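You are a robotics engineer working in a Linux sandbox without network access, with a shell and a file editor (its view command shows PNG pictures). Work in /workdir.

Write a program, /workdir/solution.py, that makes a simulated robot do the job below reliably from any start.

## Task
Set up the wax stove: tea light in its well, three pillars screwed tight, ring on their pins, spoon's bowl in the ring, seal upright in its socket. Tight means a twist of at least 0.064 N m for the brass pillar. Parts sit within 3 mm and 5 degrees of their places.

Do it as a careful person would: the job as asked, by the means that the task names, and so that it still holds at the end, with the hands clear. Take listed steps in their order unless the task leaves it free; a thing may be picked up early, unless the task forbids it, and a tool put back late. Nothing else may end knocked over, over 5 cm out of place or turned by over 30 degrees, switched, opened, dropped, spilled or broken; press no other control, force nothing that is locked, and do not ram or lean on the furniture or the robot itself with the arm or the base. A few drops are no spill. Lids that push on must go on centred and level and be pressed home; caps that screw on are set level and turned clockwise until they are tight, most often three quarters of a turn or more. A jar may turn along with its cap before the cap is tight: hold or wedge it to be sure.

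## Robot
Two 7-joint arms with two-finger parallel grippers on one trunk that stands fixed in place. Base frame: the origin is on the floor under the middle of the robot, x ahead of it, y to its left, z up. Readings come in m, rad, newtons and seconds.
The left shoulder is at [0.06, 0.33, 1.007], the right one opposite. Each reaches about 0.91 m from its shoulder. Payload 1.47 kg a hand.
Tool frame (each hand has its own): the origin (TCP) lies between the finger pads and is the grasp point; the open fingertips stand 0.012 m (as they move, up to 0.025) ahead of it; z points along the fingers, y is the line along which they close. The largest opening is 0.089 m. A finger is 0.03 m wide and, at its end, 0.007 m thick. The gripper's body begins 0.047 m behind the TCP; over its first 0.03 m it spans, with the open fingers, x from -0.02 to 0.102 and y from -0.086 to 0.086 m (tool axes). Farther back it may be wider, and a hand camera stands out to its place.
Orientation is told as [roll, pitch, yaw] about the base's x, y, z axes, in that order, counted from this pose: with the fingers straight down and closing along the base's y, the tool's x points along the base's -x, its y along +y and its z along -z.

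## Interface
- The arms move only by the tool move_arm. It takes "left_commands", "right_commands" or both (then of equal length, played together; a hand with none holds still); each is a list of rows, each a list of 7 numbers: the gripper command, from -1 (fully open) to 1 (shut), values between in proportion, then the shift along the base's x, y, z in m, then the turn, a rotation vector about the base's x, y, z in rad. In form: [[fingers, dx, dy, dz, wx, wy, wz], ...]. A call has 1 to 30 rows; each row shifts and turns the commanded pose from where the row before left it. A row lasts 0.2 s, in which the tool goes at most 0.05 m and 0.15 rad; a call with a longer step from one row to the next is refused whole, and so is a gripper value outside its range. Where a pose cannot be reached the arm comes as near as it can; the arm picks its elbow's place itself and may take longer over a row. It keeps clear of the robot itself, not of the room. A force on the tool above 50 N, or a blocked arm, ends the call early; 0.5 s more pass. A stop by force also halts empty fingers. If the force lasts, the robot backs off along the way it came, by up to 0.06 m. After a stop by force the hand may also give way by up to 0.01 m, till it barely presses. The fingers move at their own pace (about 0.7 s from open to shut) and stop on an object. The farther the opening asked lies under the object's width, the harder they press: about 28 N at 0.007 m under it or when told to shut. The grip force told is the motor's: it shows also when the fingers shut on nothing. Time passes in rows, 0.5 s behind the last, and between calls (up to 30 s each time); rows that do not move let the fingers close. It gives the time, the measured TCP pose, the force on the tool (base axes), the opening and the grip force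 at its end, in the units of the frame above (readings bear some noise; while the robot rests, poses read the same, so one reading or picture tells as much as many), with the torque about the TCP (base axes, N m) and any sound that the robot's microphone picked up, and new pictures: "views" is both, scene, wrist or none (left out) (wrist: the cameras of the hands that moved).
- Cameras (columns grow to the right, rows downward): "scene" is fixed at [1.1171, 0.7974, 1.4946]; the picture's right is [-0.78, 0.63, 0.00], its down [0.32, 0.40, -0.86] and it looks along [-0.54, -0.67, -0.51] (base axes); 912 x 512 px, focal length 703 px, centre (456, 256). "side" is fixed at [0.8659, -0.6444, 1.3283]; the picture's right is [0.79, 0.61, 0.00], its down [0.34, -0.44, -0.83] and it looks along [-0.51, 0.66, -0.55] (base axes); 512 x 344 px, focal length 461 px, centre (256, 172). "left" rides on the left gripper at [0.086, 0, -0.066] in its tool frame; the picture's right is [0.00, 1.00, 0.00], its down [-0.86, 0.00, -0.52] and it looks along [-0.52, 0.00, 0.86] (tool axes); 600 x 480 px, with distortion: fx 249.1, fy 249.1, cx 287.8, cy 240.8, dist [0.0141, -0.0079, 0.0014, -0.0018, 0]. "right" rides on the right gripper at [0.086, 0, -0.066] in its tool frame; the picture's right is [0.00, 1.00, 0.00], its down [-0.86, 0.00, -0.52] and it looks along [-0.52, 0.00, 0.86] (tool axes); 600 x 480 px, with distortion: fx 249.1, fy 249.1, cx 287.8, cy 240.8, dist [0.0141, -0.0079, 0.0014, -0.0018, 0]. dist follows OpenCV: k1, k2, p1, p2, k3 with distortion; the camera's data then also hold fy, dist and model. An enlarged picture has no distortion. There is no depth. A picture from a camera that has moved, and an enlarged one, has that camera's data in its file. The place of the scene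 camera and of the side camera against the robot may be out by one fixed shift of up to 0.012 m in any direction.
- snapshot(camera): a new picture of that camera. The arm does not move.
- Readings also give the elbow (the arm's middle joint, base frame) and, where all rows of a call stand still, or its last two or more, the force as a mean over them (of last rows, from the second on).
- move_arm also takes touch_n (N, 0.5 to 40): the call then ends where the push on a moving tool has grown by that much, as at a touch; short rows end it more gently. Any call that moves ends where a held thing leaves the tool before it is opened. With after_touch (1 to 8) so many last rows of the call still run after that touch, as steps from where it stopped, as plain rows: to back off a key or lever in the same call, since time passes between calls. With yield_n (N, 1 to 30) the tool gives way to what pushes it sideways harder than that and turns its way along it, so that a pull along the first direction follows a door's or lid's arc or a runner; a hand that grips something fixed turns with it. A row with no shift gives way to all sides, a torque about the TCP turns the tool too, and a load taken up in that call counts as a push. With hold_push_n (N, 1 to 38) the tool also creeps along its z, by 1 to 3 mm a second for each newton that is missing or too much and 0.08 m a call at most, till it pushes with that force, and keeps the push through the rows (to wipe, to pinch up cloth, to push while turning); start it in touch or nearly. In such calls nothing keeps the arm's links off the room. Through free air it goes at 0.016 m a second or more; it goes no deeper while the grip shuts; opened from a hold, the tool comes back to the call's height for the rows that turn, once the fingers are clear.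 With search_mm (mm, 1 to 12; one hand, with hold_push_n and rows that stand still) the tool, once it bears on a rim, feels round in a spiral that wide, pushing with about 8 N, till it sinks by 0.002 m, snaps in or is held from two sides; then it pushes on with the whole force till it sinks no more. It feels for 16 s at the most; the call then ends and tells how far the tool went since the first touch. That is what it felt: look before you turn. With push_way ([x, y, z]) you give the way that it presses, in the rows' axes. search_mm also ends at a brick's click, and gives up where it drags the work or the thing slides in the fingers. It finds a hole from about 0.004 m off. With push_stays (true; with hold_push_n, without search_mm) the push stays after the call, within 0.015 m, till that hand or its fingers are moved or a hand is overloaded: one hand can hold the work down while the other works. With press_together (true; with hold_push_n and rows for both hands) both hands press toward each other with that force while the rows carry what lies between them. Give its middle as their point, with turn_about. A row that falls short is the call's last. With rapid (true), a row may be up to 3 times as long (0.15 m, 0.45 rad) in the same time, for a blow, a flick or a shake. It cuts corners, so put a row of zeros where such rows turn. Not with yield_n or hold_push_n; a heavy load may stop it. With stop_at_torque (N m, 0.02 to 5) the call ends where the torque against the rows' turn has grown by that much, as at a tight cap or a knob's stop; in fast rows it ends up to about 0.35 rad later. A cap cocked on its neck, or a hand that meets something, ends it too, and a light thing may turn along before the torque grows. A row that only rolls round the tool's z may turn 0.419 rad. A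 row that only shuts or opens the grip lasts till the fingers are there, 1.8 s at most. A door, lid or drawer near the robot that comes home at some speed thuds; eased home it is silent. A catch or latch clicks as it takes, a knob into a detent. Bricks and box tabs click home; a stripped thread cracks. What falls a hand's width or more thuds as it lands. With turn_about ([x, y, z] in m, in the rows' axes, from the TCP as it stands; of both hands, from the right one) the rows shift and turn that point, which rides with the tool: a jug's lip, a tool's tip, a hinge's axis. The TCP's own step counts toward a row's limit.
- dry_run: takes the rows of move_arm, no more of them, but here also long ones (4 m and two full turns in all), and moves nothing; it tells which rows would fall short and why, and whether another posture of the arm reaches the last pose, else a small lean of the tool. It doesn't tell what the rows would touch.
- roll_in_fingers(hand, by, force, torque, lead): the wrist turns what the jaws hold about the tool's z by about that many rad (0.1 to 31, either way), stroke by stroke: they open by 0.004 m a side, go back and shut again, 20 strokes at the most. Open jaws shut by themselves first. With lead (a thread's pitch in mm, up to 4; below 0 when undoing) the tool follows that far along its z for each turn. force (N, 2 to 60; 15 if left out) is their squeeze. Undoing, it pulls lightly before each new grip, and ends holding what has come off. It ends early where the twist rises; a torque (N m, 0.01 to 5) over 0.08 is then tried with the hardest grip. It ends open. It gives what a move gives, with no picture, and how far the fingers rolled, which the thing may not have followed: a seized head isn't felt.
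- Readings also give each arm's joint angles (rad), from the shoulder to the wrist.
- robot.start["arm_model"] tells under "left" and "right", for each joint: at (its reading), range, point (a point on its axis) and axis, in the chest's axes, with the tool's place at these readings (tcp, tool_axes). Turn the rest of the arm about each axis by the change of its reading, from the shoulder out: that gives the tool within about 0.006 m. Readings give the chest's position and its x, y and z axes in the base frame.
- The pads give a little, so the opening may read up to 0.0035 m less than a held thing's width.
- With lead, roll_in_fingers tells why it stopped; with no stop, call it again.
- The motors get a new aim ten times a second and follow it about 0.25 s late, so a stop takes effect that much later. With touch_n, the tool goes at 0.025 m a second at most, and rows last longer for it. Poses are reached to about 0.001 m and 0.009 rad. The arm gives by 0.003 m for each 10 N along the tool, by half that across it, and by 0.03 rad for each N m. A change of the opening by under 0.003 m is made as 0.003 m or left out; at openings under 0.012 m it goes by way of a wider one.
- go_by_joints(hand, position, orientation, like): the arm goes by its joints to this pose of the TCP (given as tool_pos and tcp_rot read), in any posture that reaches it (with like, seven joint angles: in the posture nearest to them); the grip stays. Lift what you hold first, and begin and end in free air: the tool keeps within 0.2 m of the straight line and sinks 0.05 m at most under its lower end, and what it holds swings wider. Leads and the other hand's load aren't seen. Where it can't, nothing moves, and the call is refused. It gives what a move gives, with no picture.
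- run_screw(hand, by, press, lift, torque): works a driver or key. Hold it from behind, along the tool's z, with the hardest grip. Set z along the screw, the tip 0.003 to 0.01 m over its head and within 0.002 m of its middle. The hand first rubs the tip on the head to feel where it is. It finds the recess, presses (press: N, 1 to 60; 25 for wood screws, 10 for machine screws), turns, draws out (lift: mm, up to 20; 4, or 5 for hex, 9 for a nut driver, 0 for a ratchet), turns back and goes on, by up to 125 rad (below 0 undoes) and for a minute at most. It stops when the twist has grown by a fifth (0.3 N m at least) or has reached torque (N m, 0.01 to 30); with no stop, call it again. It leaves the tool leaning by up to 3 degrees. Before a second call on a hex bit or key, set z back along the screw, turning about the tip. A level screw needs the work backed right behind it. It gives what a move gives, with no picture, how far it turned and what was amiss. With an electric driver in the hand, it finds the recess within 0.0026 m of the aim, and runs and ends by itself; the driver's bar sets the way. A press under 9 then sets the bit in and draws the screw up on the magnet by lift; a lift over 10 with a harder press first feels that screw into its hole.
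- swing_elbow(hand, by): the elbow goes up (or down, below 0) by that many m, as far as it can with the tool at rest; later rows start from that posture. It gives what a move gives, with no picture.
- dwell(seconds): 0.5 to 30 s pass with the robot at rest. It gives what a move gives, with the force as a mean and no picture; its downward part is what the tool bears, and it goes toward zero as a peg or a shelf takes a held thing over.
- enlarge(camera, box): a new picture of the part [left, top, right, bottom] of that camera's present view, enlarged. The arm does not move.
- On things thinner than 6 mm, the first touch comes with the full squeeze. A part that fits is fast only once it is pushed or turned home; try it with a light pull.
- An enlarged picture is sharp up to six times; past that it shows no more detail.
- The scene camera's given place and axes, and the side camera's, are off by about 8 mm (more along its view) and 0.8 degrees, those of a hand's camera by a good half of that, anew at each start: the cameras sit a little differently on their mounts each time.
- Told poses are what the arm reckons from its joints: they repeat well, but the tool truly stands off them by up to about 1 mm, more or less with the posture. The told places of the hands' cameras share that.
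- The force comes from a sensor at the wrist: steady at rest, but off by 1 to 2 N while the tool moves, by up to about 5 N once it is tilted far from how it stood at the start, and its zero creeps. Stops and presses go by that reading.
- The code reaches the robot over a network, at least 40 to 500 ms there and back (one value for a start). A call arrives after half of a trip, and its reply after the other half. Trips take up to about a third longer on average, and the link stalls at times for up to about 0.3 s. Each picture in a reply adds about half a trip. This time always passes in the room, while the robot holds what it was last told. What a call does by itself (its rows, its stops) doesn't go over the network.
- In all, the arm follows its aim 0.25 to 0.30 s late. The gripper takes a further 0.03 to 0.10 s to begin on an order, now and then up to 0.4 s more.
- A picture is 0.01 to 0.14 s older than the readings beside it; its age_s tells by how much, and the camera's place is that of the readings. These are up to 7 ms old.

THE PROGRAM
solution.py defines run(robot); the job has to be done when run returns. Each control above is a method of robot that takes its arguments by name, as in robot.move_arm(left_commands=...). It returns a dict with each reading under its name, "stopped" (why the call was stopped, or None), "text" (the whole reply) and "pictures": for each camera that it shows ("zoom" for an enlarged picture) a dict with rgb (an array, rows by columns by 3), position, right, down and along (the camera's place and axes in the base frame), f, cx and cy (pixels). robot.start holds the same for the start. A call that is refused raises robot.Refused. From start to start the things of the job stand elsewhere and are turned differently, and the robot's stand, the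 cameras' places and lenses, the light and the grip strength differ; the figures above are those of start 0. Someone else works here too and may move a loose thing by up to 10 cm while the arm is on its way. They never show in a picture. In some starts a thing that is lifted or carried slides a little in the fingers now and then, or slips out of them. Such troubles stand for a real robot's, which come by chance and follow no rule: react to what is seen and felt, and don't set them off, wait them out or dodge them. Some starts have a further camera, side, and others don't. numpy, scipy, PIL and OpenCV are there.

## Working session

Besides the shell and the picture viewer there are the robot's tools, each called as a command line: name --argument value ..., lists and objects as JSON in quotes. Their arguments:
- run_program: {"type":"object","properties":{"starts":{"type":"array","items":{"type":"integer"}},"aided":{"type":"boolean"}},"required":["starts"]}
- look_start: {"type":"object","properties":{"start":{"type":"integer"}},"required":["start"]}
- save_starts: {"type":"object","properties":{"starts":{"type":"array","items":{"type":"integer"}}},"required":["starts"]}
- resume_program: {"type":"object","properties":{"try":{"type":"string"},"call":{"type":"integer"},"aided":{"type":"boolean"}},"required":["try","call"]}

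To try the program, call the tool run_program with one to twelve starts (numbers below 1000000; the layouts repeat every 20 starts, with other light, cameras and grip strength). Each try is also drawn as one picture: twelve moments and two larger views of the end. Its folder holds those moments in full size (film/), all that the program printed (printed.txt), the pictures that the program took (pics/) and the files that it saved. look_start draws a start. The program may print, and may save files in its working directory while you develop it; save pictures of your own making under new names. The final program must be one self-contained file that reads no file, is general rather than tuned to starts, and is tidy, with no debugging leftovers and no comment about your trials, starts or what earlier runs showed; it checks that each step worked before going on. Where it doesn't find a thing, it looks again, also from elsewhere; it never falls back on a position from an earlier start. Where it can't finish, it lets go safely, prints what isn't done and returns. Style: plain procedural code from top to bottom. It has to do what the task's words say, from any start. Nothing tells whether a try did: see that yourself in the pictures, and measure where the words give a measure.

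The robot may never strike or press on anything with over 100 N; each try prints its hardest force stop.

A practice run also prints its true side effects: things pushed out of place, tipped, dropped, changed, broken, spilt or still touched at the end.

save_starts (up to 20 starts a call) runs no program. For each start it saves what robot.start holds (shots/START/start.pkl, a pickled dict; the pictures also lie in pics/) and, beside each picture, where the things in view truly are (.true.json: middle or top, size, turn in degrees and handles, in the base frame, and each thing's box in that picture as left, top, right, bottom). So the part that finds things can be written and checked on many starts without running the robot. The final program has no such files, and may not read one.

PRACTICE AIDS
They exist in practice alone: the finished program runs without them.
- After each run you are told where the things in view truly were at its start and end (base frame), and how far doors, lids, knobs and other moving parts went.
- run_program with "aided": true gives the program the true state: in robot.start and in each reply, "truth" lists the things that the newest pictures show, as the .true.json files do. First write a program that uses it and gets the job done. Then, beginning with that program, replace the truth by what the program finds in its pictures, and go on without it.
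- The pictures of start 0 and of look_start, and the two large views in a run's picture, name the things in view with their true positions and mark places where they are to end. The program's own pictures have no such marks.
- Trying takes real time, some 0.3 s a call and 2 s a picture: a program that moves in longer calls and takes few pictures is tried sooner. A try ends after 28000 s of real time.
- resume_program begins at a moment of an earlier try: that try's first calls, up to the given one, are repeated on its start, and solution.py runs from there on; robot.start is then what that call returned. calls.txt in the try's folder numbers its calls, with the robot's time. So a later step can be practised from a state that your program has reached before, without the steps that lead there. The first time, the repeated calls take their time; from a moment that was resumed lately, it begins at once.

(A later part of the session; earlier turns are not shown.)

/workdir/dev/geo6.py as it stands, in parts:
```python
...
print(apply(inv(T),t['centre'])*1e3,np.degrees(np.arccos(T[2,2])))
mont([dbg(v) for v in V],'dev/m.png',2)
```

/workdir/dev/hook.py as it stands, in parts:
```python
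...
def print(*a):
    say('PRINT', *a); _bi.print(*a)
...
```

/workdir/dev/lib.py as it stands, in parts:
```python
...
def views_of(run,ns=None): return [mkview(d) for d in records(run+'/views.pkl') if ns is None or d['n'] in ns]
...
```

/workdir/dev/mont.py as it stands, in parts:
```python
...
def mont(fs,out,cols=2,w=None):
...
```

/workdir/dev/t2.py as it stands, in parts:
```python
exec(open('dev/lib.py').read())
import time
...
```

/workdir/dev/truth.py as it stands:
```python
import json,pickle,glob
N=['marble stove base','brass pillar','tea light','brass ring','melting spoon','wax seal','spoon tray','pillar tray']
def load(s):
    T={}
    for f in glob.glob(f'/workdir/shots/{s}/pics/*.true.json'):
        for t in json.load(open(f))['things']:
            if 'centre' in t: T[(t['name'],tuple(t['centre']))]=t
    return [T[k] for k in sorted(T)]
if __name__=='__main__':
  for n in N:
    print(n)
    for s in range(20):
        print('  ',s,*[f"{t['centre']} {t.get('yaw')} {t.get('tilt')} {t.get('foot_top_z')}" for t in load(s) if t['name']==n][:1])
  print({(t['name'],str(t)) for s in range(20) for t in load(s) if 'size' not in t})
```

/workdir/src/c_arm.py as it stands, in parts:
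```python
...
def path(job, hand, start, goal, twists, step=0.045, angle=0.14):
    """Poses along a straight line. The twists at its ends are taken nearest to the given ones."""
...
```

```bash
cd /workdir; ls runs; ls runs/009_start24 | head; grep -v "^ *[0-9.]* *#" runs/009_start24/dbg.txt | cut -c1-260 | head -120
```

```text
002_start1
003_start0
004_start5
005_start3
006_start5
007_start5
008_start20
008_start21
008_start22
008_start23
008_start24
008_start26
008_start27
008_start28
008_start29
008_start31
008_start33
008_start39
009_start20
009_start23
009_start24
009_start39
calls.txt
dbg.txt
film
film.png
fits.pkl
pics
printed.txt
solution.py
states.pkl
views.pkl
  16.5    detect base [5, 8] 1.6s [0.57 0.41 0.59 0.59 0.57] [611.1  50.9 781.3] ax [0.5 0.4] yaw -94.0
  39.4 CAL right True [0.64 0.99 0.99 1.   0.98] [-0.4 -1.6 -1.4] ax [-0.4  0.2] yaw 0.4 base [608.9  52.4 783.1] ax [0.1 0.2] yaw -94.5 table 0.7607
  48.4    detect tea light [26, 29] 0.5s [0.17 0.   0.   0.15 0.16] 
  48.4    detect pillar [26, 29] 1.1s [0.12 0.14 0.17 0.23 0.16 0.14 0.17 0.17 0.17] 
  48.4    detect ring [26, 29] 0.9s [0.52 0.52 0.2  0.4  0.23] [ 608.2 -144.2  781.7] ax [ 0.1 -2.1] yaw 28.1
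  48.4    detect spoon [26, 29] 1.7s [0.51 0.64 0.42 0.25 0.27] [501.6 -68.8 772.7] ax [ 0.1 -5. ] yaw -100.1
  48.4    detect seal [26, 29] 1.1s [0.49 0.45 0.43 0.14 0.13] [ 557.8 -287.   761.7] ax [ 0. -0.] yaw -0.0
  48.4    detect tray [26, 29] 1.4s [0.45 0.45 0.28 0.1  0.09 0.15 0.15] 
  79.3 CAL left True [0.76 0.99 0.94 1.   0.8 ] [ 0.5  0.7 -1.5] ax [-0.   0.2] yaw -0.0 base [609.   52.1 780.6] ax [-0.1  0.1] yaw -94.4 table 0.7584
  88.2    detect tea light [48, 51] 0.5s [0.66 0.7  0.68 0.18 0.33] [552.9 387.1 767.3] ax [ 1.  -3.8] yaw -0.1
  88.2    detect pillar [48, 51] 0.9s [0.3  0.3  0.33 0.24 0.37 0.24 0.3  0.33 0.24] 
  88.2    detect ring [48, 51] 0.8s [0.1  0.16 0.11 0.13 0.13] 
  88.2    detect spoon [48, 51] 1.8s [0.18 0.14 0.12 0.3  0.17] 
  88.2    detect seal [48, 51] 1.0s [0.13 0.2  0.15 0.12 0.15] 
  88.2    detect tray [48, 51] 1.3s [0.49 0.49 0.26 0.19 0.24 0.23 0.14] [575.  329.  756.3] ax [-0. -0.] yaw -107.7
  88.2 BRING tea light after call 51
 103.1    detect tea light [54, 57] 0.3s [0.78 0.79 0.57 0.29 0.7 ] [552.8 386.9 767.1] ax [ 3.6 -1.8] yaw -0.4
 103.1    detect pillar [54, 57] 0.8s [0.42 0.37 0.45 0.4  0.37 0.22 0.4  0.37 0.34] [627.4 369.1 767.2] ax [ 0. -0.] yaw 0.1
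 103.1    detect ring [54, 57] 0.6s [0.14 0.12 0.13 0.11 0.1 ] 
 103.1    detect spoon [54, 57] 1.7s [0.19 0.14 0.14 0.11 0.17] 
 103.1    detect seal [54, 57] 0.9s [0.11 0.08 0.09 0.12 0.14] 
 103.1 PLAN tea light left 10.6s cost 0.7 open 52 held [ 7.  -0.  31.1] ax [-0.  0.] yaw 130.4 seat [-42.   0.  -5.] ax [0. 0.] yaw -100.0 lean 0.07 tw 5.31 st 0.442 lean 0.00 tw 2.42 st 0.521
 125.9    fit tea light [62] [553.2 386.7 766.6] ax [ 0.1 -0.1] yaw -1.2 q 1.00 moved [ 0.4 -0.2 -0.5]
 125.9    fit tea light [54, 57, 62] [553.1 386.9 766.9] ax [ 0.4 -0.5] yaw -1.6 q 0.83 moved [ 0.2  0.  -0.1]
 140.9    fit tea light [73] [554.8 385.4 767. ] ax [-0.   0.9] yaw -1.8 q 0.10 moved [ 1.7 -1.5  0.1]
 140.9 PRINT Setback: the tea light is not where it was seen
 142.9 BRING tea light after call 74
 155.4    detect tea light [78, 81] 0.3s [0.66 0.65 0.66 0.5  0.24] [570.4 333.2 767.2] ax [ 3.  -0.5] yaw -0.3
 155.4    detect pillar [78, 81] 0.8s [0.33 0.37 0.35 0.44 0.45 0.39 0.29 0.22 0.33] 
 155.4    detect ring [78, 81] 0.6s [0.1  0.11 0.12 0.1  0.12] 
 155.4    detect spoon [78, 81] 1.7s [0.27 0.21 0.09 0.21 0.21] 
 155.4    detect seal [78, 81] 0.8s [0.19 0.09 0.2  0.16 0.2 ] 
 155.4 PLAN tea light left 10.4s cost 0.1 open 52 held [ 7.  -0.  31.1] ax [0. 0.] yaw 0.3 seat [-42.   0.  -5.] ax [0. 0.] yaw 30.0 lean 0.05 tw 3.14 st 0.444 lean 0.00 tw 2.42 st 0.521
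 177.2    fit tea light [86] [571.1 333.8 767.1] ax [ 0.3 -0.1] yaw -0.6 q 1.00 moved [ 0.6  0.6 -0.1]
 177.2    fit tea light [78, 81, 86] [570.7 333.8 766.6] ax [ 0.8 -0.2] yaw -0.4 q 0.72 moved [ 0.3  0.6 -0.6]
 192.0    fit tea light [97] [571.  333.5 766.8] ax [ 0.  -0.3] yaw -0.0 q 0.97 moved [ 0.4 -0.3  0.2]
 192.0    fit tea light [78, 81, 86, 97] [570.8 333.6 766.6] ax [ 0.3 -0.1] yaw 0.1 q 0.82 moved [ 0.1 -0.2  0. ]
 200.6    load [103] [ 6.6 -0.1 30.6] ax [-2.6 -0.5] yaw -0.3 -> [ 6.4  0.1 30.4] ax [-2.2 -0.5] yaw -0.3 q [1.] slid 0.4
 200.6    fit base [103] [609.1  52.1 780.7] ax [-0.1  0.1] yaw -94.4 q 0.99 moved [0.1 0.  0.1]
 206.4    load [106] [ 6.4  0.1 30.4] ax [-2.2 -0.5] yaw -0.3 -> [ 8.   0.2 32.4] ax [14.  -0.5] yaw -0.3 q [0.23 0.37 0.41 0.46 0.41 0.22 0.5  0.51 0.47 0.   0.09] slid 9.6
 206.4    fit base [106] [608.8  52.3 780.7] ax [-0.1  0.1] yaw -94.4 q 0.99 moved [-0.2  0.2  0. ]
 226.4    load [117] [ 8.   0.2 32.4] ax [14.  -0.5] yaw -0.3 -> [ 8.1  0.2 32.6] ax [13.8 -0.5] yaw -0.3 q [0.46 0.31 0.41 0.3  0.41 0.49 0.39 0.3  0.46 0.41 0.5 ] slid 0.3
 226.4    fit base [117] [608.5  52.3 780.7] ax [-0.1  0.1] yaw -94.3 q 0.99 moved [-0.3 -0.  -0. ]
 262.1    load [134] [ 8.1  0.2 32.6] ax [13.8 -0.5] yaw -0.3 -> [ 3.5  0.3 32.3] ax [25.7 -0.5] yaw -0.3 q [0.5  0.35 0.53 0.34 0.53 0.29 0.19 0.36 0.53 0.29 0.27] slid 6.9
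 262.1    fit base [134] [609.   52.2 780.8] ax [-0.1  0.1] yaw -94.3 q 1.00 moved [ 0.5 -0.1  0.1]
 299.3    load [152] [ 3.5  0.3 32.3] ax [25.7 -0.5] yaw -0.3 -> [ 5.   0.3 27.6] ax [30.2 -0.5] yaw -0.3 q [0.67] slid 6.4
 299.3    fit base [152] [609.1  51.9 781. ] ax [-0.1  0.1] yaw -94.3 q 1.00 moved [ 0.1 -0.3  0.2]
 302.1    load [155] [ 5.   0.3 27.6] ax [30.2 -0.5] yaw -0.3 -> [ 3.   0.1 30.7] ax [15.7 -0.5] yaw -0.3 q [0.36 0.36 0.62 0.36 0.23 0.42 0.62 0.32 0.   0.65 0.63] slid 9.6
 302.1    fit base [155] [609.1  51.7 780.9] ax [-0.1  0.1] yaw -94.3 q 1.00 moved [ 0.1 -0.2 -0.1]
 305.4    load [158] [ 3.   0.1 30.7] ax [15.7 -0.5] yaw -0.3 -> [ 3.8  0.1 30.6] ax [14.  -0.4] yaw -0.3 q [0.73] slid 1.1
 305.4    fit base [158] [609.   51.9 780.9] ax [-0.1  0.1] yaw -94.3 q 1.00 moved [-0.2  0.2 -0. ]
 311.3    load [161] [ 3.8  0.1 30.6] ax [14.  -0.4] yaw -0.3 -> [ 4.9  0.1 31.5] ax [24.4 -0.4] yaw -0.3 q [0.44 0.37 0.35 0.38 0.41 0.35 0.33 0.38 0.44 0.19 0.18] slid 5.8
 311.3    fit base [161] [609.   52.4 780.8] ax [-0.1  0.1] yaw -94.3 q 0.98 moved [ 0.   0.5 -0. ]
 344.5    load [176] [ 4.9  0.1 31.5] ax [24.4 -0.4] yaw -0.3 -> [ 4.7 -0.1 27.6] ax [31.7 -0.4] yaw -0.4 q [0.55 0.55 0.3  0.56 0.29 0.37 0.32 0.43 0.29 0.27 0.37] slid 6.1
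 344.5    fit base [176] [608.9  52.1 780.8] ax [-0.1  0.1] yaw -94.2 q 1.00 moved [-0.1 -0.3 -0. ]
 379.6    load [194] [ 4.7 -0.1 27.6] ax [31.7 -0.4] yaw -0.4 -> [ 5.2 -0.  27.3] ax [31.  -0.5] yaw -0.4 q [0.69] slid 0.8
 379.6    fit base [194] [608.9  51.9 780.7] ax [-0.1  0.1] yaw -94.3 q 0.99 moved [ 0.  -0.2 -0.1]
 410.0 PRINT Setback: the tea light did not go down into its place
 423.4 BRING tea light after call 213
 433.3    detect tea light [217, 220] 0.3s [0.78 0.78 0.78 0.29 0.26] [572.1 333.  766.7] ax [ 1.9 -0.5] yaw -0.3
 433.3    detect pillar [217, 220] 0.9s [0.34 0.34 0.35 0.37 0.36 0.41 0.2  0.23 0.24] 
 433.3    detect ring [217, 220] 0.6s [0.11 0.12 0.1  0.11 0.1 ] 
 433.3    detect spoon [217, 220] 1.7s [0.2  0.18 0.2  0.17 0.21] 
 433.3    detect seal [217, 220] 0.9s [0.12 0.16 0.1  0.12 0.13] 
 433.3 PLAN tea light left 10.5s cost 0.1 open 52 held [ 7.  -0.  31.1] ax [0. 0.] yaw 0.3 seat [-42.   0.  -5.] ax [0. 0.] yaw 30.0 lean 0.03 tw 3.14 st 0.440 lean 0.00 tw 2.42 st 0.520
 455.4    fit tea light [225] [572.7 333.4 767.2] ax [ 0.3 -0. ] yaw -0.5 q 1.00 moved [0.7 0.4 0.4]
 455.4    fit tea light [217, 220, 225] [572.1 333.5 766.3] ax [ 1.2 -0.4] yaw -0.1 q 0.80 moved [ 0.   0.5 -0.4]
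 470.3    fit tea light [236] [572.3 333.6 766.6] ax [ 0.1 -0.5] yaw 0.2 q 0.97 moved [0.2 0.1 0.3]
 470.3    fit tea light [217, 220, 225, 236] [572.6 333.5 766.9] ax [ 0.  -0.6] yaw 0.6 q 0.84 moved [0.5 0.1 0.6]
 478.7    load [242] [ 7.8 -0.8 31.4] ax [-1.6 -0.1] yaw -0.7 -> [ 7.1 -0.3 31.5] ax [-0.8 -0.1] yaw -0.7 q [0.95] slid 0.9
 478.7    fit base [242] [609.   52.3 780.7] ax [-0.1  0.1] yaw -94.3 q 1.00 moved [0.  0.4 0. ]
 484.7    load [245] [ 7.1 -0.3 31.5] ax [-0.8 -0.1] yaw -0.7 -> [ 8.4  0.  33.7] ax [15.  -0.1] yaw -0.7 q [0.   0.28 0.37 0.45 0.4  0.   0.46 0.47 0.41 0.   0.  ] slid 9.5
 484.7    fit base [245] [608.5  52.3 780.9] ax [-0.1  0.1] yaw -94.3 q 0.99 moved [-0.5 -0.1  0.2]
 522.2    load [263] [ 8.4  0.  33.7] ax [15.  -0.1] yaw -0.7 -> [ 8.4 -0.4 42.9] ax [14.4 -0.1] yaw -0.7 q [0.28 0.28 0.35 0.3  0.37 0.28 0.32 0.29 0.4  0.35 0.32] slid 9.4
 522.2    fit base [263] [607.6  52.6 780.8] ax [-0.1  0.1] yaw -93.7 q 0.84 moved [-0.9  0.3 -0.1]
 532.7    fit base [271] [607.8  52.5 781. ] ax [-0.1  0.1] yaw -93.7 q 0.99 moved [ 0.2 -0.1  0.2]
 532.7    fit tea light [271] [610.6  93.4 775. ] ax [ 0.1 -0.7] yaw -62.8 q 0.41 moved [ 0.2 -1.  -0.9]
 532.7 BRING pillar after call 271
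 545.6    detect pillar [275, 278] 1.2s [0.21 0.14 0.18 0.15 0.16 0.14 0.19 0.14 0.11] 
 545.6    detect ring [275, 278] 0.8s [0.52 0.53 0.52 0.54 0.23] [ 608.3 -144.7  781.7] ax [ 0.2 -0.8] yaw 27.9
 545.6    detect spoon [275, 278] 1.8s [0.67 0.67 0.33 0.33 0.38] [501.5 -69.  773.1] ax [-1.1 -5.6] yaw -99.7
 545.6    detect seal [275, 278] 1.0s [0.18 0.24 0.18 0.14 0.16] 
 565.9    detect pillar [283, 286] 1.2s [0.34 0.29 0.3  0.29 0.43 0.4  0.22 0.34 0.37] 
 565.9    detect ring [283, 286] 0.8s [0.17 0.11 0.14 0.1  0.16] 
 565.9    detect spoon [283, 286] 1.9s [0.23 0.25 0.24 0.23 0.3 ] 
 565.9    detect seal [283, 286] 1.0s [0.17 0.12 0.16 0.2  0.13] 
 583.2    detect pillar [290, 293] 1.1s [0.26 0.11 0.15 0.11 0.15 0.19 0.13 0.13 0.14] 
 583.2    detect ring [290, 293] 0.7s [0.61 0.61 0.2  0.62 0.15] [ 608.  -144.2  781.6] ax [ 0.6 -2.6] yaw 28.3
 583.2    detect spoon [290, 293] 1.7s [0.59 0.38 0.37 0.37 0.17] [501.5 -69.1 773.3] ax [ 0.1 -4.9] yaw -100.1
 583.2    detect seal [290, 293] 0.9s [0.45 0.44 0.43 0.16 0.1 ] [ 557.8 -286.8  761.8] ax [ 0. -0.] yaw -0.4
 598.9    detect pillar [297, 300] 1.1s [0.42 0.3  0.24 0.45 0.49 0.47 0.29 0.53 0.31] [624.8 367.9 753.1] ax [-0.  0.] yaw 0.2 | [610.7 317.9 768.2] ax [0. 0.] yaw 0.1
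 598.9    detect ring [297, 300] 0.8s [0.13 0.18 0.15 0.17 0.14] 
 598.9    detect spoon [297, 300] 1.9s [0.24 0.09 0.15 0.24 0.12] 
 598.9    detect seal [297, 300] 1.0s [0.14 0.12 0.18 0.1  0.14] 
 598.9 PLAN pillar left 3.2s cost 0.3 open 26 held [-0. -0. 45.] ax [0. 0.] yaw 59.9 seat [-42.  29.   0.] ax [0. 0.] yaw 10.0 lean 0.00 tw 4.21 st 0.478 lean 0.00 tw 3.12 st 0.553
 613.2    fit pillar [305] [609.5 316.6 765.5] ax [-0. -0.] yaw -0.5 q 0.95 moved [-1.2 -1.3 -2.7]
 613.2    fit pillar [297, 300, 305] [610.4 318.  768.2] ax [0. 0.] yaw 2.5 q 0.73 moved [-0.3  0.1 -0.1]
 623.0    fit pillar [312] [609.2 315.9 765.3] ax [-0.  0.] yaw 0.5 q 0.88 moved [-1.2 -2.1 -2.9]
 623.0    fit pillar [297, 300, 305, 312] [609.5 316.5 765.7] ax [0. 0.] yaw 0.6 q 0.79 moved [-0.9 -1.5 -2.5]
 632.1    load [318] [-2.   0.1 47.1] ax [0.  0.2] yaw 59.5 -> [-3.3  0.  47.6] ax [0.1 0.2] yaw 59.5 q [0.   0.   0.68 0.   0.82 0.95 0.   0.   0.   0.35 0.21] slid 1.4
 632.1    fit base [318] [607.7  52.7 780.7] ax [-0.1  0.1] yaw -93.6 q 0.85 moved [-0.1  0.2 -0.3]
 637.8    load [321] [-3.3  0.  47.6] ax [0.1 0.2] yaw 59.5 -> [-3.1  0.  48. ] ax [-0.6  0.2] yaw 59.5 q [0.79] slid 0.6
 637.8    fit base [321] [607.5  52.6 780.8] ax [-0.1  0.1] yaw -93.6 q 0.86 moved [-0.2 -0.1  0.2]
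 657.0    fit base [335] [607.8  52.6 780.6] ax [-0.1  0.1] yaw -93.6 q 0.67 moved [ 0.2  0.  -0.2]
 750.8    fit base [349] [607.7  53.  780.6] ax [-0.1  0.1] yaw -93.6 q 0.88 moved [-0.   0.3  0. ]
 750.8    fit pillar [349] [640.1  93.4 779.1] ax [-0.4  0.1] yaw -82.1 q 0.80 moved [ 0.8  0.3 -1.5]
 750.8 BRING pillar after call 349
 760.8    detect pillar [353, 356] 0.9s [0.3  0.33 0.25 0.56 0.3  0.29 0.16 0.22 0.34] [595.  266.3 753.6] ax [0. 0.] yaw 0.0
 760.8    detect ring [353, 356] 0.7s [0.1  0.11 0.12 0.12 0.11] 
 760.8    detect spoon [353, 356] 1.7s [0.2  0.21 0.21 0.16 0.14] 
 760.8    detect seal [353, 356] 0.8s [0.08 0.15 0.14 0.07 0.2 ] 
 760.8 PLAN pillar left 2.2s cost 0.2 open 26 held [-0.  0. 45.] ax [ 0. -0.] yaw -20.0 seat [-67.1 -14.5   0. ] ax [0. 0.] yaw 80.0 lean 0.00 tw 2.91 st 0.464 lean 0.00 tw 2.93 st 0.504
 772.1    fit pillar [361] [590.8 265.4 744.9] ax [0. 0.] yaw 0.3 q 0.51 moved [-4.1 -0.9 -8.7]
 772.1 PRINT Setback: the pillar is not where it was seen
 773.5 BRING pillar after call 362
 782.7    detect pillar [366, 369] 0.8s [0.38 0.33 0.41 0.44 0.15 0.35 0.31 0.23 0.31] 
 782.7    detect ring [366, 369] 0.5s [0.11 0.12 0.14 0.11] 
 782.7    detect spoon [366, 369] 1.7s [0.26 0.23 0.22 0.13 0.22] 
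 782.7    detect seal [366, 369] 0.8s [0.18 0.15 0.09 0.12 0.17] 
 795.0    detect pillar [372, 375] 1.1s [0.36 0.26 0.31 0.33 0.27 0.37 0.33 0.25 0.31] 
```

```bash
cd /workdir; cat > dev/v1.py <<'EOF'
exec(open('dev/lib.py').read())
ims=[]
for run,ns in (('runs/009_start24',[62,97,103,106,271]),('runs/009_start20',[70,77]),('runs/009_start23',None),):
    if ns is None: continue
    for v in views_of(run,ns):
        im=v.rgb.copy(); cv2.putText(im,run[-2:]+' '+str(v.n),(3,14),0,.5,(255,0,0)); ims.append(im)
mont(ims[:6],'dev/m.png',3,600)
EOF
python3 dev/v1.py; cat dev/mont.py; grep -n "load \[" runs/009_start23/dbg.txt runs/009_start39/dbg.txt runs/009_start20/dbg.txt | cut -c1-220 | head -40
```

```text
import sys
from PIL import Image, ImageDraw
def mont(fs,out,cols=2,w=None):
    ims=[Image.open(f).convert('RGB') if isinstance(f,str) else Image.fromarray(f) for f in fs]
    if w: ims=[i.resize((w,int(i.height*w/i.width)),Image.LANCZOS) for i in ims]
    W=max(i.width for i in ims);H=max(i.height for i in ims)
    M=Image.new('RGB',(W*cols,H*((len(ims)+cols-1)//cols)))
    for k,i in enumerate(ims):
        if isinstance(fs[k],str): ImageDraw.Draw(i).text((3,3),'/'.join(fs[k].split('/')[-3::2]),fill=(0,255,0))
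        M.paste(i,((k%cols)*W,(k//cols)*H))
    M.save(out)
if __name__=='__main__':
    mont(sys.argv[4:],sys.argv[1],int(sys.argv[2]),int(sys.argv[3]) or None)
runs/009_start23/dbg.txt:53: 117.7    load [70] [ 7.6  0.3 30.9] ax [-2.3 -0.6] yaw -3.1 -> [ 7.2  0.  31. ] ax [-1.7 -0.6] yaw -3.1 q [0.98] slid 0.5
runs/009_start23/dbg.txt:56: 123.1    load [73] [ 7.2  0.  31. ] ax [-1.7 -0.6] yaw -3.1 -> [ 8.8  0.1 41.5] ax [ 2.2 -0.6] yaw -3.1 q [0.42 0.42 0.49 0.47 0.46 0.42 0.52 0.52 0.48 0.42 0.29] slid 12.1
runs/009_start39/dbg.txt:53: 112.8    load [70] [ 7.3  0.5 30.4] ax [-1.3 -0.9] yaw -1.1 -> [ 5.9  0.3 31.8] ax [-1.1 -0.9] yaw -1.1 q [0.85] slid 2.0
runs/009_start39/dbg.txt:56: 118.0    load [73] [ 5.9  0.3 31.8] ax [-1.1 -0.9] yaw -1.1 -> [ 7.   1.  46.1] ax [ 9.  -0.9] yaw -1.1 q [0.   0.13 0.47 0.48 0.48 0.   0.47 0.47 0.47 0.   0.  ] slid 18.2
runs/009_start39/dbg.txt:94: 179.8    load [118] [-0.4  0.6 44.9] ax [ 0.1 -0.2] yaw -11.2 -> [-1.   0.3 45.4] ax [ 0.2 -0.2] yaw -11.2 q [0.95] slid 0.9
runs/009_start39/dbg.txt:97: 185.6    load [121] [-1.   0.3 45.4] ax [ 0.2 -0.2] yaw -11.2 -> [-1.3  0.2 45.8] ax [-0.3 -0.2] yaw -11.2 q [0.88] slid 0.9
runs/009_start39/dbg.txt:167: 390.6    load [196] [ 0.4  0.4 45.4] ax [-0.1  0. ] yaw 9.3 -> [-0.5  0.2 46. ] ax [0.2 0. ] yaw 9.3 q [1.] slid 1.1
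runs/009_start39/dbg.txt:170: 396.3    load [199] [-0.5  0.2 46. ] ax [0.2 0. ] yaw 9.3 -> [-0.4  0.1 46.5] ax [-0.7  0. ] yaw 9.3 q [0.85] slid 1.0
runs/009_start20/dbg.txt:53: 116.7    load [70] [ 8.1 -0.2 30.5] ax [-1.8  2.1] yaw -88.5 -> [ 6.1 -0.4 38.6] ax [0.4 2.1] yaw -88.4 q [0.32 0.34 0.58 0.33 0.58 0.53 0.58 0.37 0.29 0.25 0.25] slid 9.1
runs/009_start20/dbg.txt:57: 119.8    load [74] [ 6.1 -0.4 38.6] ax [0.4 2.1] yaw -88.4 -> [ 6.  -0.4 38.7] ax [0.6 2. ] yaw -88.4 q [0.61] slid 0.2
runs/009_start20/dbg.txt:60: 125.1    load [77] [ 6.  -0.4 38.7] ax [0.6 2. ] yaw -88.4 -> [10.6 -0.8 51.9] ax [-3.9  2. ] yaw -88.6 q [0.   0.   0.27 0.   0.29 0.   0.44 0.37 0.37 0.   0.  ] slid 15.4
```

View /workdir/dev/m.png

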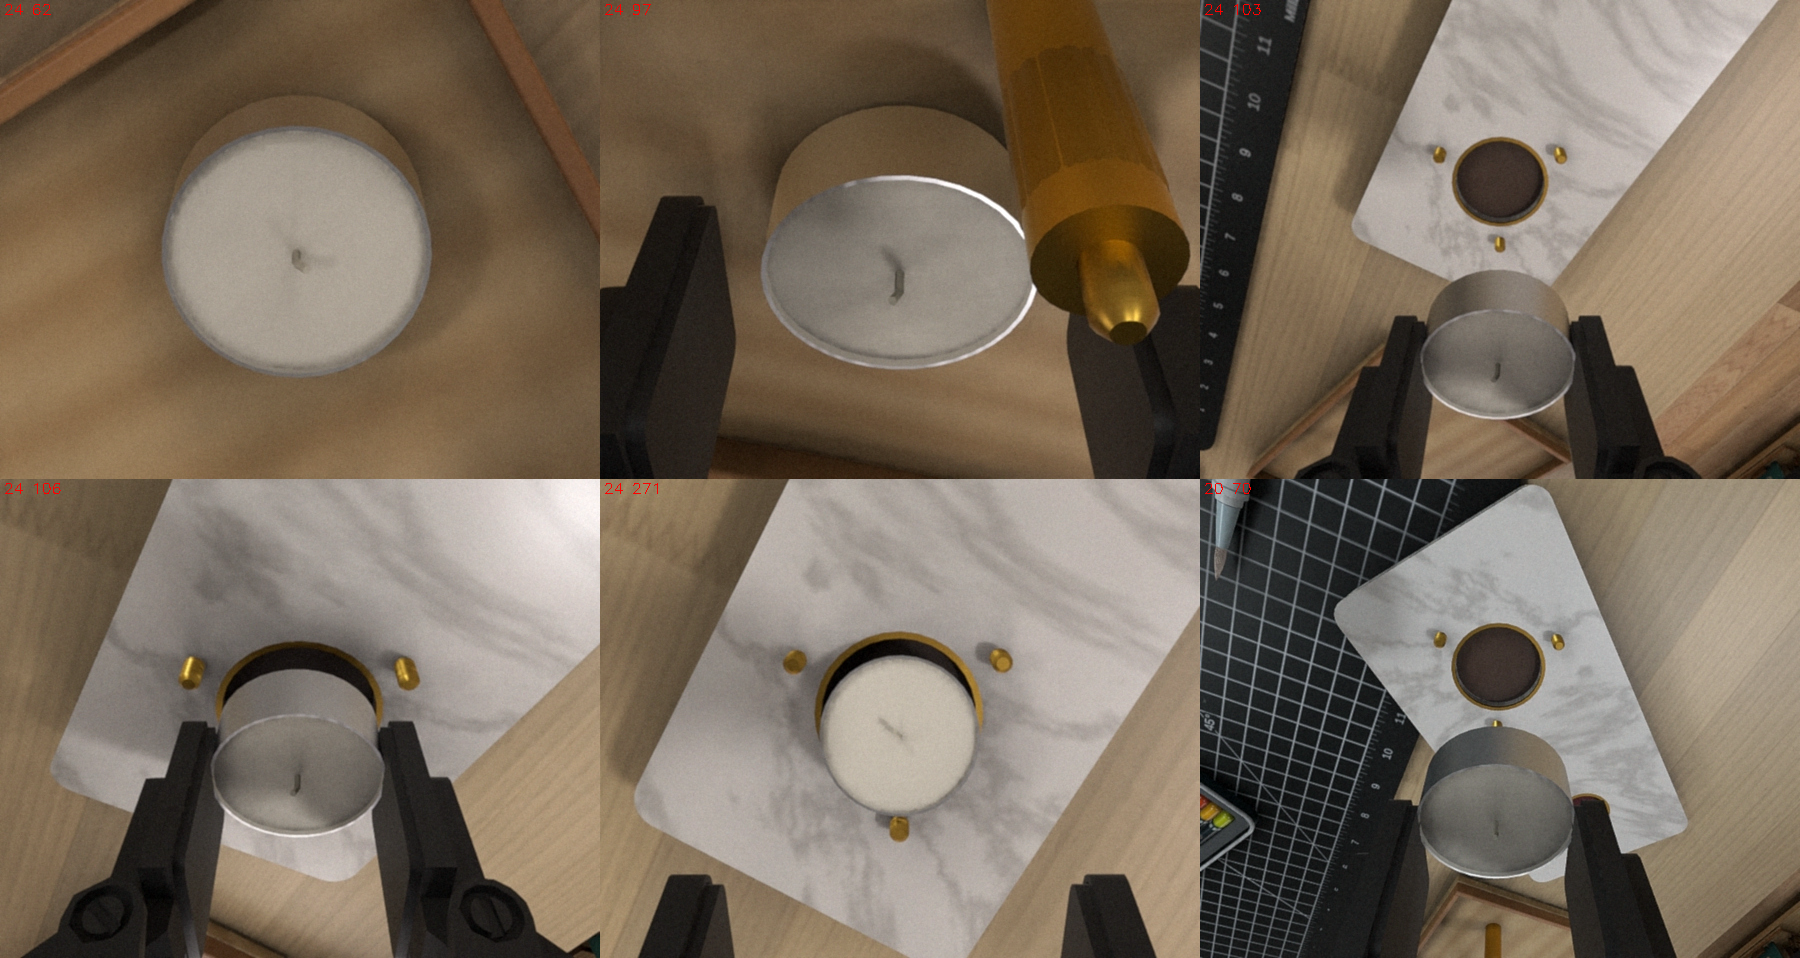

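```bash
cd /workdir; cp -r src dev/src_v1; cat dev/truth.py; python3 - <<'EOF'
import sys; sys.path.insert(0,'dev')
from truth import load
t=load(4)
for k,v in (t.items() if isinstance(t,dict) else enumerate(t)): print(k,v)
EOF
ls shots/4; cat dev/t1.py | head -50
```

```text
import json,pickle,glob
N=['marble stove base','brass pillar','tea light','brass ring','melting spoon','wax seal','spoon tray','pillar tray']
def load(s):
    T={}
    for f in glob.glob(f'/workdir/shots/{s}/pics/*.true.json'):
        for t in json.load(open(f))['things']:
            if 'centre' in t: T[(t['name'],tuple(t['centre']))]=t
    return [T[k] for k in sorted(T)]
if __name__=='__main__':
  for n in N:
    print(n)
    for s in range(20):
        print('  ',s,*[f"{t['centre']} {t.get('yaw')} {t.get('tilt')} {t.get('foot_top_z')}" for t in load(s) if t['name']==n][:1])
  print({(t['name'],str(t)) for s in range(20) for t in load(s) if 'size' not in t})
0 {'name': 'brass pillar', 'centre': [0.593, 0.265, 0.796], 'size': [0.012, 0.012, 0.056], 'yaw': -108.0, 'tilt': 0, 'foot_top_z': [0.767, 0.824], 'box': [311, 251, 323, 279]}
1 {'name': 'brass pillar', 'centre': [0.61, 0.317, 0.796], 'size': [0.012, 0.012, 0.056], 'yaw': -108.0, 'tilt': 0, 'foot_top_z': [0.767, 0.824], 'box': [344, 261, 360, 288]}
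2 {'name': 'brass pillar', 'centre': [0.627, 0.369, 0.796], 'size': [0.012, 0.012, 0.056], 'yaw': -108.0, 'tilt': 0, 'foot_top_z': [0.767, 0.824], 'box': [376, 269, 395, 297]}
3 {'name': 'brass ring', 'centre': [0.608, -0.144, 0.783], 'size': [0.077, 0.077, 0.007], 'yaw': -92.0, 'tilt': 0, 'foot_top_z': [0.779, 0.786], 'box': [6, 244, 69, 289]}
4 {'name': 'brush cap', 'centre': [0.75, -0.257, 0.768], 'size': [0.016, 0.013, 0.045], 'yaw': 10.0, 'tilt': 91, 'foot_top_z': [0.758, 0.778], 'box': [9, 320, 36, 329]}
5 {'name': 'lemon pencil', 'centre': [0.838, 0.264, 0.769], 'size': [0.174, 0.008, 0.008], 'yaw': -119.0, 'tilt': 0, 'foot_top_z': [0.765, 0.772], 'box': [269, 342, 342, 369]}
6 {'name': 'marble stove base', 'centre': [0.609, 0.052, 0.774], 'size': [0.2, 0.1, 0.03], 'yaw': -95.0, 'tilt': 0, 'foot_top_z': [0.759, 0.789], 'box': [95, 228, 243, 297]}
7 {'name': 'melting spoon', 'centre': [0.494, -0.11, 0.767], 'size': [0.127, 0.042, 0.022], 'yaw': -100.0, 'tilt': 5, 'foot_top_z': [0.75, 0.784], 'box': [-23, 177, 80, 213]}
8 {'name': 'pillar tray', 'centre': [0.577, 0.328, 0.767], 'size': [0.18, 0.16, 0.016], 'yaw': -108.0, 'tilt': 0, 'foot_top_z': [0.759, 0.775], 'box': [284, 175, 446, 301]}
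9 {'name': 'spoon tray', 'centre': [0.578, -0.183, 0.772], 'size': [0.18, 0.16, 0.026], 'yaw': -92.0, 'tilt': 0, 'foot_top_z': [0.759, 0.785], 'box': [-40, 190, 95, 292]}
10 {'name': 'tea light', 'centre': [0.553, 0.387, 0.775], 'size': [0.038, 0.038, 0.016], 'yaw': 42.0, 'tilt': 0, 'foot_top_z': [0.767, 0.783], 'box': [388, 220, 420, 249]}
11 {'name': 'wax seal', 'centre': [0.558, -0.287, 0.801], 'size': [0.025, 0.025, 0.084], 'yaw': 68.0, 'tilt': 0, 'foot_top_z': [0.759, 0.843]}
pics
start.pkl
exec(open('dev/lib.py').read())
import time
TN={'base':'marble stove base','tea light':'tea light','pillar':'brass pillar','ring':'brass ring','spoon':'melting spoon','seal':'wax seal','tray':'pillar tray','fitted tray':'spoon tray'}
MID={'base':[0,0,-7],'tea light':[0,0,8],'pillar':[0,0,28.5],'ring':[0,0,3.5],'spoon':[42.5,0,-1.8],'seal':[0,0,42],'tray':[0,0,8],'fitted tray':[0,0,13]}
names=sys.argv[1].split(',')
for s in (20,21,22,23,24,26,27,28,29,31,33,39):
    V=views_of(f'runs/008_start{s}')
    for name in names:
        VV,spot={'base':(V[:2],(.57,0)),'tea light':(V[2:4],(.55,.25)),'pillar':(V[2:4],(.55,.25)),'tray':(V[2:4],(.55,.25))}.get(name,(V[4:],(.52,-.24)))
        H=.759+np.arange(5,45,6)*MM
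        if 'tray' in name: H=[.775]
        t0=time.time(); C=candidates(VV,name,spot,.24,H,6); t1=time.time()
        tr=[t for t in truth(s%20) if t['name']==TN[name]]
        out=[]
        for T,sc in C:
            sp=[.01]*3+([.2]*3 if name=='spoon' else [.03,.03,.1])
            T2,q=fit(VV,SHAPES[name],T,sp,[6,4,3,2])
            e=min((norm(apply(T2,np.array(MID[name])*MM)-t['centre']),(np.degrees(np.arctan2(T2[1,0],T2[0,0]))-t['yaw']+180)%360-180) for t in tr)
            out.append('%s%.2f/%.2f%s'%('*' if e[0]<.012 else ' ',sc,q,'(%.0f %.0f%s)'%(e[0]*1e3,e[1],'L' if T2[2,2]<.5 else '') if e[0]<.012 else ''))
        print(s,name,'%.1f %.1f'%(t1-t0,time.time()-t1),*out)
```

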